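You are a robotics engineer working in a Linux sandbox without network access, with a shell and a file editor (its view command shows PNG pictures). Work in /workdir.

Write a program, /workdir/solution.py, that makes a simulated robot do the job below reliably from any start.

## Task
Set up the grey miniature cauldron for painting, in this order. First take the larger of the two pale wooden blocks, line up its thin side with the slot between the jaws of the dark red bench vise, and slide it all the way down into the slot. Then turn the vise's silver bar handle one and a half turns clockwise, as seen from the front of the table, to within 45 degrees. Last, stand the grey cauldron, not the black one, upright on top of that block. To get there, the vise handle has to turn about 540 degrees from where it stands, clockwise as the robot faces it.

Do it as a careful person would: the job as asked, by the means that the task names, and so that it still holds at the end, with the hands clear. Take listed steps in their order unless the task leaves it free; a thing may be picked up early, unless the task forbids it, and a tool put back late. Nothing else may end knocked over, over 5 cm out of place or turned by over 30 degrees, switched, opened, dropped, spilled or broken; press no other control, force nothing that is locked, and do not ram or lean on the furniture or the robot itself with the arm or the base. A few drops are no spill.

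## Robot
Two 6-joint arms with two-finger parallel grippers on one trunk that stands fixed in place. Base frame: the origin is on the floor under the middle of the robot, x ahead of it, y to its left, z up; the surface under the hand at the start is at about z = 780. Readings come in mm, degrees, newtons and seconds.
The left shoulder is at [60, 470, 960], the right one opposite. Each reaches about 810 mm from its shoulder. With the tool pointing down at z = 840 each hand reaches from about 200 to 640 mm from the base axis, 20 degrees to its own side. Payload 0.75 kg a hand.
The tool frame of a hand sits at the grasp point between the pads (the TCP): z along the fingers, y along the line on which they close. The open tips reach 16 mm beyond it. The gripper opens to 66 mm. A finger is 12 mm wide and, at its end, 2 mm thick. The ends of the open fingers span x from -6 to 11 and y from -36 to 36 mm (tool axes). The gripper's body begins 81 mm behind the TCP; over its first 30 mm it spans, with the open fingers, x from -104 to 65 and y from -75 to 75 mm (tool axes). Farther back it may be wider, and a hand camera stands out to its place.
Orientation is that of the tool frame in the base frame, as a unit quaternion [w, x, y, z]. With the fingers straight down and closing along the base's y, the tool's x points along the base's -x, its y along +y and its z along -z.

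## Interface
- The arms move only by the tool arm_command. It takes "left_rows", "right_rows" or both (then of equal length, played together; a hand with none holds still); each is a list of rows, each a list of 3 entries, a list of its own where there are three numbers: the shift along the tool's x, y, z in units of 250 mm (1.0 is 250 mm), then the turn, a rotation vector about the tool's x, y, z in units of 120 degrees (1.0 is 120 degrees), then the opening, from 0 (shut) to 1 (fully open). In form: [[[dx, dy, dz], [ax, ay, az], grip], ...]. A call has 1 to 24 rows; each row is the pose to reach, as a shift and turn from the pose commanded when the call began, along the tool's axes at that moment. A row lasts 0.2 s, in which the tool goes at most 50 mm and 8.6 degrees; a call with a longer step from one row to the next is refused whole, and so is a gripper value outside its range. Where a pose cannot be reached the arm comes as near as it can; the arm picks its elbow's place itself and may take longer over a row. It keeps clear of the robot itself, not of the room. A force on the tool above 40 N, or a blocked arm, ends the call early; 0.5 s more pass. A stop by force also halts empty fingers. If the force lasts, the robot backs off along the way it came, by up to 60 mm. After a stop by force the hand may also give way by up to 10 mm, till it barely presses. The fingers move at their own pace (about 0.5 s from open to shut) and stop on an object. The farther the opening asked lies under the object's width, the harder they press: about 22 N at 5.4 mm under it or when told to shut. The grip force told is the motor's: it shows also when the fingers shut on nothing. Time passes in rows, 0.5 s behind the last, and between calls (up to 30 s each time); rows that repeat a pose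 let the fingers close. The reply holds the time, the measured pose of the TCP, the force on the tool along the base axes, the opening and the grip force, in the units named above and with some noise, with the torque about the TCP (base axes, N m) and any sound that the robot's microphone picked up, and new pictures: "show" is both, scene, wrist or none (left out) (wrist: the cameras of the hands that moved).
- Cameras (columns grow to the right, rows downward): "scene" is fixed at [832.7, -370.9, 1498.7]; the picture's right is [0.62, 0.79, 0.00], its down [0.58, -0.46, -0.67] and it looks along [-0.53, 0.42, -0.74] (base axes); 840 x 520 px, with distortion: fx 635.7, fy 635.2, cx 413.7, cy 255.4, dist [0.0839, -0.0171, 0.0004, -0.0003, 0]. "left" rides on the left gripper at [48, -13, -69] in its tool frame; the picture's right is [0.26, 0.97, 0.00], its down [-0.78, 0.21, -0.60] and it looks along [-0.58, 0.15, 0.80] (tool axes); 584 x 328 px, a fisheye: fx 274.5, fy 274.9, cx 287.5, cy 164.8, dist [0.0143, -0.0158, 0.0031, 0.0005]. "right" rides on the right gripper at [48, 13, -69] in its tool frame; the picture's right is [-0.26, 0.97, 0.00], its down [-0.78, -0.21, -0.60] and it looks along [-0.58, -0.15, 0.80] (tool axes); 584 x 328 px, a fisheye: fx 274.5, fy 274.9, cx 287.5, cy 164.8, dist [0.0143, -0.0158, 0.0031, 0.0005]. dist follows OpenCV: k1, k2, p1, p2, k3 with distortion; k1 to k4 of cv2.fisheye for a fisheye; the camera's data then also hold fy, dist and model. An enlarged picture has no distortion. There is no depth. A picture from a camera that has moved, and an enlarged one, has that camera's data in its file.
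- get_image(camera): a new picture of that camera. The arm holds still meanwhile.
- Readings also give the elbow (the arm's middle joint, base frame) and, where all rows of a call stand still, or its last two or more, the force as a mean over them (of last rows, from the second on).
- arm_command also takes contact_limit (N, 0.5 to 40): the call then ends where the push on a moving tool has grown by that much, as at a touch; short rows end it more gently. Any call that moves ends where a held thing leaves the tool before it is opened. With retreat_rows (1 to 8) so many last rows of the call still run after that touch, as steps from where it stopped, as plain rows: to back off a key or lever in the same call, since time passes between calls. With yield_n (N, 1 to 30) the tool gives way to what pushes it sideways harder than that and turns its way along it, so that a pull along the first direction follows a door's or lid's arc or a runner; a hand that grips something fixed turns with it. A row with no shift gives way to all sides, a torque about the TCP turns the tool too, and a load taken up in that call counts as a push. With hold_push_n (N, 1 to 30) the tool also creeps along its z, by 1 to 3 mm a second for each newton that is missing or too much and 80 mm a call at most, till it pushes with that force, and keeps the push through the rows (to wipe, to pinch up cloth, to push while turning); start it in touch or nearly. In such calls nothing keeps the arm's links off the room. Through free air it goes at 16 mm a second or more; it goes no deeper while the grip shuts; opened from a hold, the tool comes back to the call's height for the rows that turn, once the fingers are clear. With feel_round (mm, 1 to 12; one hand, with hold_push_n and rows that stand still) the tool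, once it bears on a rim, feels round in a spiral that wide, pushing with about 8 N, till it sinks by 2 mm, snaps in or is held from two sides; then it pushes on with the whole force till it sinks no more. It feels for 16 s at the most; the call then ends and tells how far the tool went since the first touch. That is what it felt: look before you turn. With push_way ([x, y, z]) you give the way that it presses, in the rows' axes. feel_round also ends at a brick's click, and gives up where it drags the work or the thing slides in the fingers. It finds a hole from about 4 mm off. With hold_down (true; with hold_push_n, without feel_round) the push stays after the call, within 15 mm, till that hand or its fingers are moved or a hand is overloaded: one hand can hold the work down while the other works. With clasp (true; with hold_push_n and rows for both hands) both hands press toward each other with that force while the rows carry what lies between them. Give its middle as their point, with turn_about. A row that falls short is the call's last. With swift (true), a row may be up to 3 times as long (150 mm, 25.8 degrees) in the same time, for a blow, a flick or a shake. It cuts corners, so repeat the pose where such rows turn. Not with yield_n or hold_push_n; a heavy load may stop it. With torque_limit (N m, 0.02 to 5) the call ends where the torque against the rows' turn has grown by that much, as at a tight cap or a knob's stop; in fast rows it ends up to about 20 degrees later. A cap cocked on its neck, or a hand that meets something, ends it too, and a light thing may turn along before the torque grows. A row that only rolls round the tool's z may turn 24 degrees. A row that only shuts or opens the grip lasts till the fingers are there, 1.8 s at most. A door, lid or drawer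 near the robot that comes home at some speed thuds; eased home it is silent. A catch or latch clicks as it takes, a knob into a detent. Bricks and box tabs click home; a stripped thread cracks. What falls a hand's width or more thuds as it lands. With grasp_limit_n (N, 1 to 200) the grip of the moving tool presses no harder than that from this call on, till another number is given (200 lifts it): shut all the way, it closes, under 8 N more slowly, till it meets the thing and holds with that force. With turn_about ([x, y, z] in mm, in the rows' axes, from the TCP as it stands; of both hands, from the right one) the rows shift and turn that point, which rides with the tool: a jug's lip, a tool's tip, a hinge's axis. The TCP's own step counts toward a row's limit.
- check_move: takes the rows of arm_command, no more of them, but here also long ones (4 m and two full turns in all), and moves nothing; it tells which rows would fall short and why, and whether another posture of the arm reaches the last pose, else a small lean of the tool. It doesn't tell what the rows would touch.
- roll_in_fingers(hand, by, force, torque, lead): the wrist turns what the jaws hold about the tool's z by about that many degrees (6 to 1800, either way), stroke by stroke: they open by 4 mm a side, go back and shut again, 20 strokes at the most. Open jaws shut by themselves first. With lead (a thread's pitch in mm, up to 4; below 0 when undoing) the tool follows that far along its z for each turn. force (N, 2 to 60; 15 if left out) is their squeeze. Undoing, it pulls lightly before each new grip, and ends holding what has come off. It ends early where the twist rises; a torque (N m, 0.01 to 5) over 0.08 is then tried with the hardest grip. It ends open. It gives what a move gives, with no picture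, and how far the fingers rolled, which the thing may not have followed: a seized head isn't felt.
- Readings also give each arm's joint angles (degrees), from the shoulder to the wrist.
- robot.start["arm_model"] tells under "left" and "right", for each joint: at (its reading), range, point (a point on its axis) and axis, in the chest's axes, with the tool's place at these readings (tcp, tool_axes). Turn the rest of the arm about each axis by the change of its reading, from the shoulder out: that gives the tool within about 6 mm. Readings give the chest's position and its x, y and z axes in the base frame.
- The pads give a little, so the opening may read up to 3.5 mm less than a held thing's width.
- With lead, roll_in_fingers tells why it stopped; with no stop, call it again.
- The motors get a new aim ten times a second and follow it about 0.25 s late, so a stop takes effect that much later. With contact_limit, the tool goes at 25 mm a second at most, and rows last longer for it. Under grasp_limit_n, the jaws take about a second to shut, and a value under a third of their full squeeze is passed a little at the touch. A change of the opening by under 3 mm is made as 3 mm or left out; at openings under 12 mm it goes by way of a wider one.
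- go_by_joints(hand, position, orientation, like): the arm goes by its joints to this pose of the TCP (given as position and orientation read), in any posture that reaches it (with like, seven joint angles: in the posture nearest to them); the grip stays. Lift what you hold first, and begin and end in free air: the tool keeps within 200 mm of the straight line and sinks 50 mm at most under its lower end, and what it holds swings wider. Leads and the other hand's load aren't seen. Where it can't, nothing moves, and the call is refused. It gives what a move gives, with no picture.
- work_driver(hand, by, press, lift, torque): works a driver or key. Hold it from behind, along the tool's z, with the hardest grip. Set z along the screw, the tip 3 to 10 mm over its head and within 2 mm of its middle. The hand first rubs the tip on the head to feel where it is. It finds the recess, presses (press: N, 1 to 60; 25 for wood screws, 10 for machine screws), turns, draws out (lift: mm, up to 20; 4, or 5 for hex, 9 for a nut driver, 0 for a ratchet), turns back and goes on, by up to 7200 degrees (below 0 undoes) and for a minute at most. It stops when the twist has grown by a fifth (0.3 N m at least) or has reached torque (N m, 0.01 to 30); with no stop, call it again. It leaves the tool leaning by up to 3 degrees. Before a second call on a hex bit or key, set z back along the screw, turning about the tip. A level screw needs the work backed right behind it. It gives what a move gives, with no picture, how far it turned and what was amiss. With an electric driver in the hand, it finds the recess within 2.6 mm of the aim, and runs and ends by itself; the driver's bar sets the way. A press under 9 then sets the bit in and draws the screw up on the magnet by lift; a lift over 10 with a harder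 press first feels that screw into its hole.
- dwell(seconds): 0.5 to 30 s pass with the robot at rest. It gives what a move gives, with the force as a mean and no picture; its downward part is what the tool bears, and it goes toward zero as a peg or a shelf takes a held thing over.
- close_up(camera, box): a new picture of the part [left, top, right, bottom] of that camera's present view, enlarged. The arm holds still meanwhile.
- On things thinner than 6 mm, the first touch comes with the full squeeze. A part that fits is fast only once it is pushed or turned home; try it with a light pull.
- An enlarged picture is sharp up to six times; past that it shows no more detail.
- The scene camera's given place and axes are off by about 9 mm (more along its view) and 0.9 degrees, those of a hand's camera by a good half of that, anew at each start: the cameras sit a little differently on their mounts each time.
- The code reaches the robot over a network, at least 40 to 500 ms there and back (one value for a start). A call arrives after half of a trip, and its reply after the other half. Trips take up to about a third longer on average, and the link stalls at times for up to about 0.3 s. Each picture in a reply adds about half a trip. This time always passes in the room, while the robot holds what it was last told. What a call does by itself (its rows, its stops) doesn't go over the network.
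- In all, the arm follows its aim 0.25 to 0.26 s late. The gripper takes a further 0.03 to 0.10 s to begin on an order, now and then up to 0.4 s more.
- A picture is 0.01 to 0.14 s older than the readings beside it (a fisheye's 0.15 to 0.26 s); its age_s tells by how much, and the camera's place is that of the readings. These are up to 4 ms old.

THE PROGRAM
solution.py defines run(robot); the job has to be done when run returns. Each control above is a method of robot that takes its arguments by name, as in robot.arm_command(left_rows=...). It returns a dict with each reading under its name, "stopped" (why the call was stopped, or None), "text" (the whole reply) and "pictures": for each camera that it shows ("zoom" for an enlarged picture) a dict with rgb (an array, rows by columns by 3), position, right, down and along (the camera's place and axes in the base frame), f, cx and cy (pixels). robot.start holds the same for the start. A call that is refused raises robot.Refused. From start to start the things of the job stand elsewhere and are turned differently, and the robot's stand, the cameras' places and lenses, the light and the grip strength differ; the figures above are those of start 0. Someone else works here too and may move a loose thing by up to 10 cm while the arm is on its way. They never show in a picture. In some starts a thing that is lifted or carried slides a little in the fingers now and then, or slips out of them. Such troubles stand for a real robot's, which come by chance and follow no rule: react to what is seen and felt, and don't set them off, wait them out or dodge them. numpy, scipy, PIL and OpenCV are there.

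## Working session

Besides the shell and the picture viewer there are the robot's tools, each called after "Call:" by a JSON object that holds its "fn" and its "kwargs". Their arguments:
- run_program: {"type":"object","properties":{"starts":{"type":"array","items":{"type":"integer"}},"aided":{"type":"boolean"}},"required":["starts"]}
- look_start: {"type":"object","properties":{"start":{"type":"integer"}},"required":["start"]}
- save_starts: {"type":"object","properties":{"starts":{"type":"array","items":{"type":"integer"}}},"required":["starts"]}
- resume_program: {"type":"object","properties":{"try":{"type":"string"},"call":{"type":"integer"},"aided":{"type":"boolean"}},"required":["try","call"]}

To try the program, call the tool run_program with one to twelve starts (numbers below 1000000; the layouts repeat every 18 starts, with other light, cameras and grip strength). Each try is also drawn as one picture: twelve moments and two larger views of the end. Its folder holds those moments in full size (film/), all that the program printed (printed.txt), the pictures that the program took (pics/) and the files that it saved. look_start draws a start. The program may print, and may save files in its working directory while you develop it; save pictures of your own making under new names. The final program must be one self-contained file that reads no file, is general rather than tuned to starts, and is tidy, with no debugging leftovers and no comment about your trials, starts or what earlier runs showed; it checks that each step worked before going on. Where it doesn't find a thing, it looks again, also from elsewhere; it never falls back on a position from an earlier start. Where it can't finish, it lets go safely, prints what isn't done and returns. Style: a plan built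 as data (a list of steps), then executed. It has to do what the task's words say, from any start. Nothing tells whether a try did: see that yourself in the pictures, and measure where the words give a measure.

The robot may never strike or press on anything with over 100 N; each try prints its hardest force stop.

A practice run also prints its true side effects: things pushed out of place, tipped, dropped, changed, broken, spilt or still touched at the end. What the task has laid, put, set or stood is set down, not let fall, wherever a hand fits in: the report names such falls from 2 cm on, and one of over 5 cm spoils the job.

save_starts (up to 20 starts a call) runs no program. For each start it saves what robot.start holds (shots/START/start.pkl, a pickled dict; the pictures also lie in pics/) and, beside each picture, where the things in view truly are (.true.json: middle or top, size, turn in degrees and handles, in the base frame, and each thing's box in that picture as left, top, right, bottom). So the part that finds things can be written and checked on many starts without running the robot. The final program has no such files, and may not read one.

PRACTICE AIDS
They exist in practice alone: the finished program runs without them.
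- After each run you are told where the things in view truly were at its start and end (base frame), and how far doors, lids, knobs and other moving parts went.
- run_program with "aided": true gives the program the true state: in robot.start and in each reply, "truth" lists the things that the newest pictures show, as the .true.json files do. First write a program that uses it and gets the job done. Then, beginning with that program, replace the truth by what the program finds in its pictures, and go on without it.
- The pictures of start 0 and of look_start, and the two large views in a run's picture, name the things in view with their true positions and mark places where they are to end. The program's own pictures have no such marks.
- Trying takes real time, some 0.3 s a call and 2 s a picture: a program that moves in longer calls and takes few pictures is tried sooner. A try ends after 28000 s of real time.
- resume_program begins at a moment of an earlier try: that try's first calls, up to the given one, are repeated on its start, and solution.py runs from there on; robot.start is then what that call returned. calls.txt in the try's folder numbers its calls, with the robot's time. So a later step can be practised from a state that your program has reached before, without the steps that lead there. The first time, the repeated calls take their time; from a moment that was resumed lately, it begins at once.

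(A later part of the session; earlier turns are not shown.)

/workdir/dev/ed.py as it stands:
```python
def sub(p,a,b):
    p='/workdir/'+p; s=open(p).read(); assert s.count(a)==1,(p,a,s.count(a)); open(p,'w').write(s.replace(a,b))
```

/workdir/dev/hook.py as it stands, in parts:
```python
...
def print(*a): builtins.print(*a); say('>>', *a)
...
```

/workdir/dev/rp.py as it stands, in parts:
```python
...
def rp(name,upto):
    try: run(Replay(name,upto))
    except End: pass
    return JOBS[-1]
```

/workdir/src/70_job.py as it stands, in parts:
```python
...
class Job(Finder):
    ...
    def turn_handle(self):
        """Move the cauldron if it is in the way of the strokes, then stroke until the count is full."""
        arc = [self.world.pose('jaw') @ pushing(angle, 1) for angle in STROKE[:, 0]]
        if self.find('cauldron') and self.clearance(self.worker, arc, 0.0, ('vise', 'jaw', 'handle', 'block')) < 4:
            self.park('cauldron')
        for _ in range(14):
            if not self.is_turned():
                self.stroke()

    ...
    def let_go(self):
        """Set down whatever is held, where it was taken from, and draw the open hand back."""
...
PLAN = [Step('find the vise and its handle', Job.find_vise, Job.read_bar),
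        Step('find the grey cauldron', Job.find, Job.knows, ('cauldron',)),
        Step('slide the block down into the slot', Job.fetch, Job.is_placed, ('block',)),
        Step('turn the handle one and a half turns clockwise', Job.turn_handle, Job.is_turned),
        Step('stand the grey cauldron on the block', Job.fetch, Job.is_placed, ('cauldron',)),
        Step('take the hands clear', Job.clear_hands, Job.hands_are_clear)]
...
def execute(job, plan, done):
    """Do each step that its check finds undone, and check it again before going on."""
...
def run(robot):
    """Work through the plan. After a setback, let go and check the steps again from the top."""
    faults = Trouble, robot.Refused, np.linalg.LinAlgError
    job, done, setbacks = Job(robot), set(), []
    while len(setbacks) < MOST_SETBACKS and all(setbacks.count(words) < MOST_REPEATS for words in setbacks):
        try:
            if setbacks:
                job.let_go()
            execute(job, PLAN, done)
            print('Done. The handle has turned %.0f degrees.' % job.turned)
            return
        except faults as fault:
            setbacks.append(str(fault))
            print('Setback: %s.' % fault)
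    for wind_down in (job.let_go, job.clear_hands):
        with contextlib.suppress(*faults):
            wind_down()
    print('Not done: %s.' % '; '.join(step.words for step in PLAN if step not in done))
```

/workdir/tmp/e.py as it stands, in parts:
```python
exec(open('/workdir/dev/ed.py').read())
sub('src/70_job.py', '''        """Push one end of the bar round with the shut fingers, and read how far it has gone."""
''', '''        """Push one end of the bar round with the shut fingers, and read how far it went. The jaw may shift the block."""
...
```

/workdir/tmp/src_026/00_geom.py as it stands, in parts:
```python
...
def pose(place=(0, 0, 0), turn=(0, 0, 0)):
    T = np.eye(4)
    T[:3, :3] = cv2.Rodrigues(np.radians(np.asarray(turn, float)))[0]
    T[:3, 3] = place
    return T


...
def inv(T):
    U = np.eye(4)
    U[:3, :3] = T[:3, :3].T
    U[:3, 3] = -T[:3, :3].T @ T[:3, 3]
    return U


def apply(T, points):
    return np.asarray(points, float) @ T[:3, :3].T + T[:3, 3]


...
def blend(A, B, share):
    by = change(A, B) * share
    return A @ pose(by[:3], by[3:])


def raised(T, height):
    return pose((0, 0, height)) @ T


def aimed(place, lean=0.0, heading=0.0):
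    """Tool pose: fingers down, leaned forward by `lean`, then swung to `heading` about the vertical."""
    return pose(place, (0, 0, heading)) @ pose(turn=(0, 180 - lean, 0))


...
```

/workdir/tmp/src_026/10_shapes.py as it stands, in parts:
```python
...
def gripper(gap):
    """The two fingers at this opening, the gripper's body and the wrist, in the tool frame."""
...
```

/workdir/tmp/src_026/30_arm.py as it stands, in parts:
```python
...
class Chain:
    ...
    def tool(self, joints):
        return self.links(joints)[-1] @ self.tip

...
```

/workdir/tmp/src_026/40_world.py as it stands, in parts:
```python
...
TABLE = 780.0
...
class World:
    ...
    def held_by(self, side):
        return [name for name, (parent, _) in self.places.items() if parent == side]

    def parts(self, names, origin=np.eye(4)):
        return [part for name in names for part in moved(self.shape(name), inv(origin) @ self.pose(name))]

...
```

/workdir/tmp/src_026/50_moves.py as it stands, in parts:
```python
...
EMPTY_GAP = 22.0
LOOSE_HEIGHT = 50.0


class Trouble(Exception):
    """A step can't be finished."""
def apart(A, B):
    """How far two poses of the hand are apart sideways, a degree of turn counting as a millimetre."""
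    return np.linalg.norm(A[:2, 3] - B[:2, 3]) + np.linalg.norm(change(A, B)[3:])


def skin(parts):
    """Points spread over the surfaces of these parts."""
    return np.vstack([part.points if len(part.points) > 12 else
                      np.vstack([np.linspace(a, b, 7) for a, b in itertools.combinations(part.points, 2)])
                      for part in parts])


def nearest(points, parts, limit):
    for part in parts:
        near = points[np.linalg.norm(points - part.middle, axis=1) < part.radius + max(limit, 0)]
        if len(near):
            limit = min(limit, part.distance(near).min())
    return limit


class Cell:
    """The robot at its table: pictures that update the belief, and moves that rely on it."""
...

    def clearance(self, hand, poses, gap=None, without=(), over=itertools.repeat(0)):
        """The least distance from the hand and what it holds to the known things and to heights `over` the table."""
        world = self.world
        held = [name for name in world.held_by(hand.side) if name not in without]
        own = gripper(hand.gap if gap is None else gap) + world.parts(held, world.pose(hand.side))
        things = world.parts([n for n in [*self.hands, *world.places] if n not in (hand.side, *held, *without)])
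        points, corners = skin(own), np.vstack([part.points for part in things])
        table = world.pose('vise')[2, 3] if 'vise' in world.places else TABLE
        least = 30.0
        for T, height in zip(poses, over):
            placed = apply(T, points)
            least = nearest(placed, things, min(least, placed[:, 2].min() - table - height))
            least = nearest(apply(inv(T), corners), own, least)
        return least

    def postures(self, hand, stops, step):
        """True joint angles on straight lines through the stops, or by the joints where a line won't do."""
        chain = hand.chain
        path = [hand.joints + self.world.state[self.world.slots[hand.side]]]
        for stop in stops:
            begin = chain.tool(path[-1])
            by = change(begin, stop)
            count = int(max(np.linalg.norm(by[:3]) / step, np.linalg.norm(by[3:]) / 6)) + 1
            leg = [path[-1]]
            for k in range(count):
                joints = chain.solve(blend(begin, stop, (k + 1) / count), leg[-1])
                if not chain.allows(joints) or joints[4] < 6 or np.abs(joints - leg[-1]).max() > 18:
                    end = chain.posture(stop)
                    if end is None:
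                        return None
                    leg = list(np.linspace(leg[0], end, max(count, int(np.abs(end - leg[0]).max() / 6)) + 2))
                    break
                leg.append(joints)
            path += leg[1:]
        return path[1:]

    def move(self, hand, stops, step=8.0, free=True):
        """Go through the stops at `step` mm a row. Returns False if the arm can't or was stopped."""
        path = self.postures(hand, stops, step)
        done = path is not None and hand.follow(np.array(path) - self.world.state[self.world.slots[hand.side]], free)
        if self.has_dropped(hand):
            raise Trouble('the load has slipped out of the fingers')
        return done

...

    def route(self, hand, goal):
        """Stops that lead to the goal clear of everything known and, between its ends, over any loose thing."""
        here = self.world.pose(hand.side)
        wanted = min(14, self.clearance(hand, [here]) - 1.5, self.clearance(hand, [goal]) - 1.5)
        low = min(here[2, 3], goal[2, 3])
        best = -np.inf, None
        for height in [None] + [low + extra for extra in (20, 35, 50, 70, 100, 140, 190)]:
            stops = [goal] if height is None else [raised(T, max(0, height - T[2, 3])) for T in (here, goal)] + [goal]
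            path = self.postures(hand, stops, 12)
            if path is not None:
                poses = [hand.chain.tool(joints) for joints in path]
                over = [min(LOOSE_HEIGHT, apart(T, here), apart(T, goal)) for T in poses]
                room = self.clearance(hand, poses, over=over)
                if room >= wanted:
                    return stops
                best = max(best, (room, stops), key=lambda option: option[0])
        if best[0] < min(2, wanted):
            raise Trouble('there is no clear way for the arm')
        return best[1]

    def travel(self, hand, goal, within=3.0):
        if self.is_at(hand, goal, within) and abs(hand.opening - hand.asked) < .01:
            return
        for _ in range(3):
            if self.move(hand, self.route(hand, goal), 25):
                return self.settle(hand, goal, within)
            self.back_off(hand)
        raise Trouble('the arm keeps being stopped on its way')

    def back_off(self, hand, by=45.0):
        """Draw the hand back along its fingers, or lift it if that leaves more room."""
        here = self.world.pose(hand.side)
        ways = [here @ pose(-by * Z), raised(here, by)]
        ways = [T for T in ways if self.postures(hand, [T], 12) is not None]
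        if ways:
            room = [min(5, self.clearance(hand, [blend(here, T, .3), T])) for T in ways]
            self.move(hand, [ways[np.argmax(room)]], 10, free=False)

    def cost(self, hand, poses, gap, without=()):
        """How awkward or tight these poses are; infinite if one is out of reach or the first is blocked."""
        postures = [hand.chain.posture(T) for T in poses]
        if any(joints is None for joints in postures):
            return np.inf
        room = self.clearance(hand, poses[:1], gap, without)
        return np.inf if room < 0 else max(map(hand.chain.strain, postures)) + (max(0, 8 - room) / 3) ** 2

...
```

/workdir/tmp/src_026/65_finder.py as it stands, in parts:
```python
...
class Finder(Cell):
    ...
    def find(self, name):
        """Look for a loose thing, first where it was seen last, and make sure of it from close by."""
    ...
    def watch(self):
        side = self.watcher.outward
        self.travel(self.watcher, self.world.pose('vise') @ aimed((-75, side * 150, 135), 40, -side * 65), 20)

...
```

```bash
cd /workdir; cp -r src tmp/src_027; python3 - <<'E'
exec(open('/workdir/dev/ed.py').read())
f='src/50_moves.py'
sub(f,'''        """The least distance from the hand and what it holds to the known things and to heights `over` the table."""''',
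'''        """At each pose, how far the hand and its load are from the known things and from heights `over` the table."""''')
sub(f,'''        least = 30.0
        for T, height in zip(poses, over):
            placed = apply(T, points)
            least = nearest(placed, things, min(least, placed[:, 2].min() - table - height))
            least = nearest(apply(inv(T), corners), own, least)
        return least
''','''        rooms = []
        for T, height in zip(poses, over):
            placed = apply(T, points)
            room = nearest(placed, things, min(2 * WAY_ROOM, placed[:, 2].min() - table - height))
            rooms.append(nearest(apply(inv(T), corners), own, room))
        return np.array(rooms)
''')
sub(f,'''LOOSE_HEIGHT = 50.0
''','''LOOSE_HEIGHT = 50.0
WAY_ROOM = 18.0
''')
sub(f,'''        """Stops that lead to the goal clear of everything known and, between its ends, over any loose thing."""
        here = self.world.pose(hand.side)
        wanted = min(14, self.clearance(hand, [here]) - 1.5, self.clearance(hand, [goal]) - 1.5)
        low = min(here[2, 3], goal[2, 3])
        best = -np.inf, None
''','''        """Stops that lead to the goal over any loose thing and, but close to a tight end, well clear of all else."""
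        here = self.world.pose(hand.side)
        ends, at_ends = np.array([here[:3, 3], goal[:3, 3]]), self.clearance(hand, [here, goal]) - 1.5
        low, options = ends[:, 2].min(), []
''')
sub(f,'''                room = self.clearance(hand, poses, over=over)
                if room >= wanted:
                    return stops
                best = max(best, (room, stops), key=lambda option: option[0])
        if best[0] < min(2, wanted):
            raise Trouble('there is no clear way for the arm')
        return best[1]
''','''                wanted = [min(WAY_ROOM, *(at_ends + np.linalg.norm(T[:3, 3] - ends, axis=1) / 5)) for T in poses]
                rooms = self.clearance(hand, poses, over=over)
                if np.all(rooms >= wanted):
                    return stops
                if rooms.min() >= min(2, *at_ends):
                    options.append((np.max(wanted - rooms), stops))
        if not options:
            raise Trouble('there is no clear way for the arm')
        return min(options, key=lambda option: option[0])[1]
''')
sub(f,'''            room = [min(5, self.clearance(hand, [blend(here, T, .3), T])) for T in ways]
            self.move(hand, [ways[np.argmax(room)]], 10, free=False)
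''','''            way = max(ways, key=lambda T: min(5, *self.clearance(hand, [blend(here, T, .3), T])))
            if not self.move(hand, [way], 10, free=False):
                self.move(hand, [way], 5, free=False)
''')
sub(f,"room = self.clearance(hand, poses[:1], gap, without)","room = self.clearance(hand, poses[:1], gap, without)[0]")
f='src/70_job.py'
sub(f,'''        if self.find('cauldron') and self.clearance(self.worker, arc, 0.0, ('vise', 'jaw', 'handle', 'block')) < 4:
''','''        others = 'vise', 'jaw', 'handle', 'block'
        if self.find('cauldron') and self.clearance(self.worker, arc, 0.0, others).min() < 4:
''')
sub(f,'''    for wind_down in (job.let_go, job.clear_hands):
        with contextlib.suppress(*faults):
            wind_down()
''','''    with contextlib.suppress(*faults):
        job.let_go()
    with contextlib.suppress(*faults):
        execute(job, PLAN[-1:], done)
''')
E
cat > dev/shadow.py <<'E'
exec(open('dev/rp.py').read())
import sys
new=Cell.route
def trace(s,hand,stops,here,goal):
    P=[hand.chain.tool(q) for q in s.postures(hand,stops,12)]
    ends=np.array([here[:3,3],goal[:3,3]]); at=s.clearance(hand,[here,goal])
    over=[min(LOOSE_HEIGHT,apart(T,here),apart(T,goal)) for T in P]
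    r=s.clearance(hand,P,over=over); w=np.array([min(WAY_ROOM,*(at-1.5+np.linalg.norm(T[:3,3]-ends,axis=1)/5)) for T in P])
    k=np.argmax(w-r); return 'h %3s n %2d lack %5.1f (room %4.1f at %2d)'%('-' if len(stops)==1 else int(stops[0][2,3]-ends[:,2].min()),len(P),(w-r)[k],r[k],k),(w-r)[k],at
def old(self,hand,goal):
    here = self.world.pose(hand.side)
    wanted = min(14, *(self.clearance(hand, [here,goal]) - 1.5))
    low = min(here[2, 3], goal[2, 3]); best = -np.inf, None
    for height in [None] + [low + extra for extra in (20, 35, 50, 70, 100, 140, 190)]:
        stops = [goal] if height is None else [raised(T, max(0, height - T[2, 3])) for T in (here, goal)] + [goal]
        path = self.postures(hand, stops, 12)
        if path is not None:
            poses = [hand.chain.tool(joints) for joints in path]
            over = [min(LOOSE_HEIGHT, apart(T, here), apart(T, goal)) for T in poses]
            room = self.clearance(hand, poses, over=over).min()
            if room >= wanted: return stops
            best = max(best, (room, stops), key=lambda option: option[0])
    return best[1]
def route(s,hand,goal):
    here=s.world.pose(hand.side); o=old(s,hand,goal); t=time.time(); n=new(s,hand,goal); t=time.time()-t
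    a,la,at=trace(s,hand,o,here,goal); b,lb,_=trace(s,hand,n,here,goal)
    if la>0: print('%3d %s %-10s ends %-14s old %s | new %s %.1fs'%(s.robot.n,hand.side[0],sys._getframe(2).f_code.co_name,at.round(0),a,b,t),flush=True)
    return o
Cell.route=route
try: rp(sys.argv[1],int(sys.argv[2]))
except AssertionError as e: print('diverged',e)
E
export OMP_NUM_THREADS=1; (python3 dev/shadow.py 027_start81 134 > tmp/p81.txt 2>&1 &) ; python3 dev/shadow.py 026_start67 136; sleep 12; echo; cat tmp/p81.txt
```

```text
 31 l lay        ends [20. 20.]      old h  50 n 25 lack   0.1 (room 17.9 at 19) | new h  70 n 26 lack  -2.4 (room 20.4 at 25) 0.7s
 64 l sees_bar   ends [14. 27.]      old h   - n  4 lack   1.9 (room 14.3 at  1) | new h  20 n  7 lack  -1.5 (room 15.9 at  0) 0.1s
 66 l stroke     ends [26. 17.]      old h   - n  5 lack   0.5 (room 17.2 at  3) | new h  20 n  8 lack  -1.5 (room 16.8 at  7) 0.1s
 77 l stroke     ends [28. 15.]      old h   - n  5 lack   1.5 (room 13.9 at  3) | new h  20 n  8 lack  -1.4 (room 16.5 at  5) 0.1s
 87 l sees_bar   ends [ 8. 30.]      old h   - n  4 lack   1.8 (room  7.3 at  0) | new h  20 n  7 lack  -0.9 (room  9.8 at  0) 0.1s
 89 l stroke     ends [30. 15.]      old h   - n  5 lack   0.6 (room 14.8 at  3) | new h  20 n  8 lack  -1.5 (room 14.7 at  6) 0.1s
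diverged ('get_image', 'arm_command', 127)

 32 r lay        ends [17. 20.]      old h  50 n 25 lack   0.6 (room 17.4 at 19) | new h  70 n 26 lack  -2.4 (room 20.4 at 25) 0.7s
 69 r stroke     ends [27. 15.]      old h   - n  5 lack   0.9 (room 15.1 at  3) | new h  20 n  8 lack  -1.5 (room 15.3 at  6) 0.1s
 78 r sees_bar   ends [15. 29.]      old h   - n  4 lack   1.6 (room 13.4 at  0) | new h  20 n  6 lack  -1.4 (room 16.5 at  0) 0.1s
 80 r stroke     ends [29. 16.]      old h   - n  5 lack   1.2 (room 15.8 at  3) | new h  20 n  8 lack  -1.5 (room 16.1 at  6) 0.1s
 89 r sees_bar   ends [11. 30.]      old h   - n  4 lack   0.2 (room 10.8 at  0) | new h  20 n  7 lack  -1.8 (room 12.8 at  0) 0.1s
 91 r stroke     ends [31. 16.]      old h   - n  5 lack   1.3 (room 15.7 at  3) | new h  20 n  8 lack  -1.5 (room 16.2 at  6) 0.1s
132 r face       ends [19.  4.]      old h   - n 27 lack  12.9 (room  3.2 at  3) | new h  35 n 29 lack  -0.6 (room  3.8 at 27) 0.3s
```

```bash
cd /workdir; python3 - <<'E'
exec(open('/workdir/dev/ed.py').read())
f='src/50_moves.py'
s=open(f).read()
a=s.index('    def clearance('); b=s.index('    def postures(')
s=s[:a]+'''    def clearance(self, hand, poses, gap=None, without=(), over=itertools.repeat(0)):
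        """A row for each pose: how far the hand and its load are from heights `over` the table and from each thing."""
        world = self.world
        held = [name for name in world.held_by(hand.side) if name not in without]
        own = gripper(hand.gap if gap is None else gap) + world.parts(held, world.pose(hand.side))
        things = [world.parts([n]) for n in [*self.hands, *world.places] if n not in (hand.side, *held, *without)]
        points, corners = skin(own), [np.vstack([part.points for part in thing]) for thing in things]
        table = world.pose('vise')[2, 3] if 'vise' in world.places else TABLE
        rooms = []
        for T, height in zip(poses, over):
            placed, back = apply(T, points), inv(T)
            rooms.append([placed[:, 2].min() - table - height]
                         + [nearest(apply(back, its), own, nearest(placed, thing, WAY_ROOM + 2))
                            for thing, its in zip(things, corners)])
        return np.array(rooms)

'''+s[b:]
a=s.index('    def route('); b=s.index('    def travel(')
s=s[:a]+'''    def route(self, hand, goal):
        """Stops that lead to the goal over any loose thing, and near a known one only at an end that is near it."""
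        here = self.world.pose(hand.side)
        ends, at_ends = np.array([here[:3, 3], goal[:3, 3]]), self.clearance(hand, [here, goal]) - 1.5
        options = []
        for height in [None] + [ends[:, 2].min() + extra for extra in (20, 35, 50, 70, 100, 140, 190)]:
            stops = [goal] if height is None else [raised(T, max(0, height - T[2, 3])) for T in (here, goal)] + [goal]
            path = self.postures(hand, stops, 12)
            if path is not None:
                poses = np.array([hand.chain.tool(joints) for joints in path])
                over = [min(LOOSE_HEIGHT, apart(T, here), apart(T, goal)) for T in poses]
                away = np.linalg.norm(poses[:, None, :3, 3] - ends, axis=2, keepdims=True)
                wanted = np.minimum(WAY_ROOM, (at_ends + np.maximum(0, away - 15) / 4).min(1))
                rooms = self.clearance(hand, poses, over=over)
                if np.all(rooms >= wanted):
                    return stops
                if rooms.min() >= min(2, at_ends.min()):
                    options.append((np.max(wanted - rooms), stops))
        if not options:
            raise Trouble('there is no clear way for the arm')
        return min(options, key=lambda option: option[0])[1]

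'''+s[b:]
open(f,'w').write(s)
sub(f,"min(5, *self.clearance(hand, [blend(here, T, .3), T])))","min(5, self.clearance(hand, [blend(here, T, .3), T]).min()))")
sub(f,"without)[0]","without).min()")
sub(f,"WAY_ROOM = 18.0","WAY_ROOM = 17.0")
s=open('dev/shadow.py').read()
a=s.index('def trace'); b=s.index('def old')
s=s[:a]+'''def trace(s,hand,stops,here,goal):
    P=np.array([hand.chain.tool(q) for q in s.postures(hand,stops,12)])
    ends=np.array([here[:3,3],goal[:3,3]]); at=s.clearance(hand,[here,goal])
    over=[min(LOOSE_HEIGHT,apart(T,here),apart(T,goal)) for T in P]
    away=np.linalg.norm(P[:,None,:3,3]-ends,axis=2,keepdims=True)
    w=np.minimum(WAY_ROOM,(at-1.5+np.maximum(0,away-15)/4).min(1))
    r=s.clearance(hand,P,over=over)
    names=['table']+[n for n in [*s.hands,*s.world.places] if n not in (hand.side,*s.world.held_by(hand.side))]
    k,j=np.unravel_index(np.argmax(w-r),r.shape); return 'h %3s n %2d lack %5.1f (%-6s %4.1f at %2d)'%('-' if len(stops)==1 else int(stops[0][2,3]-ends[:,2].min()),len(P),(w-r)[k,j],names[j][:6],r[k,j],k),(w-r)[k,j],at.min(1)
'''+s[b:]
s=s.replace("*(self.clearance(hand, [here,goal]) - 1.5))","self.clearance(hand, [here,goal]).min() - 1.5)")
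open('dev/shadow.py','w').write(s)
E
export OMP_NUM_THREADS=1; (for r in 81:134 75:135 79:132; do echo $r; python3 dev/shadow.py 027_start${r%:*} ${r#*:}; done > tmp/p81.txt 2>&1 &) ; for r in 73:134 77:141 80:180; do echo $r; python3 dev/shadow.py 027_start${r%:*} ${r#*:}; done; sleep 25; echo; cat tmp/p81.txt
```

```text
73:134
Done. The handle has turned 526 degrees.
77:141
Done. The handle has turned 532 degrees.
80:180
Done. The handle has turned 524 degrees.

81:134
132 r face       ends [19.  4.]      old h   - n 27 lack  13.8 (cauldr  3.2 at  3) | new h  35 n 29 lack  -1.5 (left    3.8 at 28) 0.3s
75:135
133 r face       ends [19.  1.]      old h   - n 25 lack  14.3 (cauldr  2.7 at  3) | new h  35 n 28 lack  -0.6 (cauldr 17.6 at  8) 0.3s
79:132
125 r face       ends [18.  7.]      old h  20 n 28 lack   5.2 (cauldr 11.8 at  5) | new h  35 n 28 lack  -1.5 (left    6.7 at 27) 0.4s
Done. The handle has turned 550 degrees.
```

```bash
cd /workdir; export OMP_NUM_THREADS=1; sed "s/^Cell.route=route/Cell.route=route\nLOADS['cauldron']=LOADS['cauldron']._replace(slack=(1.2,6),goals=[pose((-(-1) ** k * 3.3, 0, POT_HALF), Z * 60 * k) for k in range(6)])/" dev/shadow.py > tmp/shadow2.py; (for r in 60:150 66:150 68:150; do echo $r; python3 tmp/shadow2.py 026_start${r%:*} ${r#*:}; done > tmp/p81.txt 2>&1 &) ; for r in 67:136 62:150 61:150; do echo $r; python3 tmp/shadow2.py 026_start${r%:*} ${r#*:}; done; sleep 15; cat tmp/p81.txt
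```

```text
67:136
62:150
130 l face       ends [19.  3.]      old h   - n 24 lack   6.2 (cauldr 10.8 at  4) | new h  20 n 26 lack  -1.5 (right   2.6 at 24) 0.2s
Done. The handle has turned 530 degrees.
61:150
Done. The handle has turned 553 degrees.
60:150
 69 l stroke     ends [19. 18.]      old h   - n  5 lack   0.2 (handle 16.1 at  3) | new h  20 n  8 lack  -1.5 (handle 17.8 at  6) 0.1s
Setback: the cauldron is no longer where it was.
144 l face       ends [19.  0.]      old h   - n 27 lack  11.2 (cauldr  5.8 at  3) | new h  35 n 29 lack  -1.5 (right   0.5 at 28) 0.3s
66:150
115 r lay        ends [19. 19.]      old h  35 n 24 lack   2.7 (table  14.3 at  6) | new h  50 n 26 lack  -2.0 (left   19.0 at  0) 0.5s
133 r face       ends [19.  4.]      old h   - n 26 lack  12.0 (cauldr  5.0 at  3) | new h  35 n 29 lack  -1.5 (left    4.2 at 28) 0.4s
Done. The handle has turned 540 degrees.
68:150
126 r face       ends [19.  1.]      old h   - n 26 lack  14.3 (cauldr  2.7 at  3) | new h  35 n 29 lack  -1.5 (left    1.5 at 28) 0.4s
Done. The handle has turned 543 degrees.
```

```bash
cd /workdir; export OMP_NUM_THREADS=1; sed "s/^Cell.route=route/Cell.route=route\nWAY_ROOM=26/" dev/shadow.py > tmp/shadow2.py; (for r in 81:134 75:135; do echo $r; python3 tmp/shadow2.py 027_start${r%:*} ${r#*:}; done > tmp/p81.txt 2>&1 &) ; for r in 73:134 78:158; do echo $r; python3 tmp/shadow2.py 027_start${r%:*} ${r#*:}; done; sleep 15; cat tmp/p81.txt
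```

```text
73:134
 31 l lay        ends [19. 20.]      old h  50 n 25 lack   8.3 (jaw    17.7 at 19) | new h  70 n 26 lack  -1.3 (jaw    27.3 at 20) 0.7s
 67 l sees_bar   ends [13. 27.]      old h  20 n  7 lack   0.4 (handle 21.8 at  4) | new h  50 n 12 lack  -0.4 (handle 25.9 at 10) 0.2s
110 l lay        ends [17. 26.]      old h  50 n 26 lack   5.9 (block  20.1 at 20) | new h 100 n 31 lack  -1.5 (block  26.0 at 30) 1.1s
Done. The handle has turned 526 degrees.
78:158
 33 l lay        ends [18. 20.]      old h  50 n 25 lack   8.5 (jaw    17.5 at 19) | new h  70 n 26 lack  -0.3 (jaw    26.3 at 20) 0.7s
 66 l sees_bar   ends [14. 27.]      old h  20 n  7 lack   4.5 (handle 19.9 at  4) | new h  50 n 13 lack  -0.2 (handle 26.2 at 11) 0.2s
 72 l sees_bar   ends [21. 28.]      old h   - n  3 lack   0.4 (jaw    19.6 at  0) | new h  20 n  6 lack  -2.0 (right  28.0 at  0) 0.1s
 82 l sees_bar   ends [22. 28.]      old h   - n  4 lack   1.7 (jaw    19.6 at  1) | new h  20 n  7 lack  -2.0 (right  28.0 at  0) 0.1s
Setback: the cauldron is no longer where it was.
113 l take       ends [28. 16.]      old h   - n 19 lack   0.8 (cauldr 23.9 at 13) | new h  36 n 22 lack  -1.5 (handle 16.5 at 21) 0.2s
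121 l lay        ends [14. 26.]      old h  50 n 22 lack   7.9 (block  18.1 at 16) | new h 100 n 26 lack   4.7 (handle 19.6 at  1) 1.4s
Done. The handle has turned 529 degrees.
81:134
 32 r lay        ends [17. 20.]      old h  50 n 25 lack   8.6 (jaw    17.4 at 19) | new h  70 n 26 lack  -0.0 (jaw    26.0 at 20) 0.7s
 53 r face       ends [28.  6.]      old h   - n  9 lack   0.1 (block  25.9 at  0) | new h  20 n 12 lack  -1.5 (left    6.1 at 11) 0.1s
 67 r sees_bar   ends [14. 27.]      old h  20 n  6 lack   2.9 (handle 21.2 at  3) | new h   - n  4 lack   0.2 (jaw    11.9 at  0) 0.8s
 78 r sees_bar   ends [15. 28.]      old h   - n  4 lack   1.4 (handle 24.4 at  2) | new h  35 n  8 lack  -0.9 (handle 26.9 at  6) 0.1s
102 r take       ends [28. 18.]      old h   - n 22 lack   8.0 (table  18.0 at 16) | new h  66 n 25 lack  -1.5 (cauldr 18.2 at 24) 0.3s
111 r lay        ends [17. 26.]      old h  50 n 26 lack   5.8 (block  20.2 at 20) | new h 100 n 31 lack  -1.5 (block  25.9 at 30) 1.0s
132 r face       ends [19.  4.]      old h   - n 27 lack  22.0 (cauldr  3.2 at  3) | new h  50 n 31 lack  -1.5 (left    3.8 at 30) 0.6s
75:135
 31 r lay        ends [18. 20.]      old h  50 n 25 lack   8.4 (jaw    17.6 at 19) | new h  70 n 26 lack  -0.8 (jaw    26.8 at 20) 0.9s
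 99 r take       ends [28. 18.]      old h   - n 20 lack   6.6 (table  19.4 at 14) | new h  66 n 23 lack  -1.5 (cauldr 18.2 at 22) 0.3s
108 r lay        ends [17. 26.]      old h  50 n 24 lack   4.9 (block  21.1 at 19) | new h 100 n 29 lack  -1.5 (block  25.9 at 28) 1.0s
133 r face       ends [20.  1.]      old h   - n 25 lack  23.3 (cauldr  2.7 at  3) | new h  70 n 32 lack  -1.5 (left    0.7 at 31) 0.7s
```

```bash
cd /workdir; python3 - <<'E'
exec(open('/workdir/dev/ed.py').read())
sub('src/50_moves.py',"WAY_ROOM = 17.0","WAY_ROOM = 24.0")
sub('src/65_finder.py',"aimed((-75, side * 150, 135), 40, -side * 65)","aimed((-81, side * 165, 140), 40, -side * 65)")
E
awk 'length>120{print FILENAME": "FNR}' src/*.py; ./build.sh dev
```

```text
1604 solution.py
```

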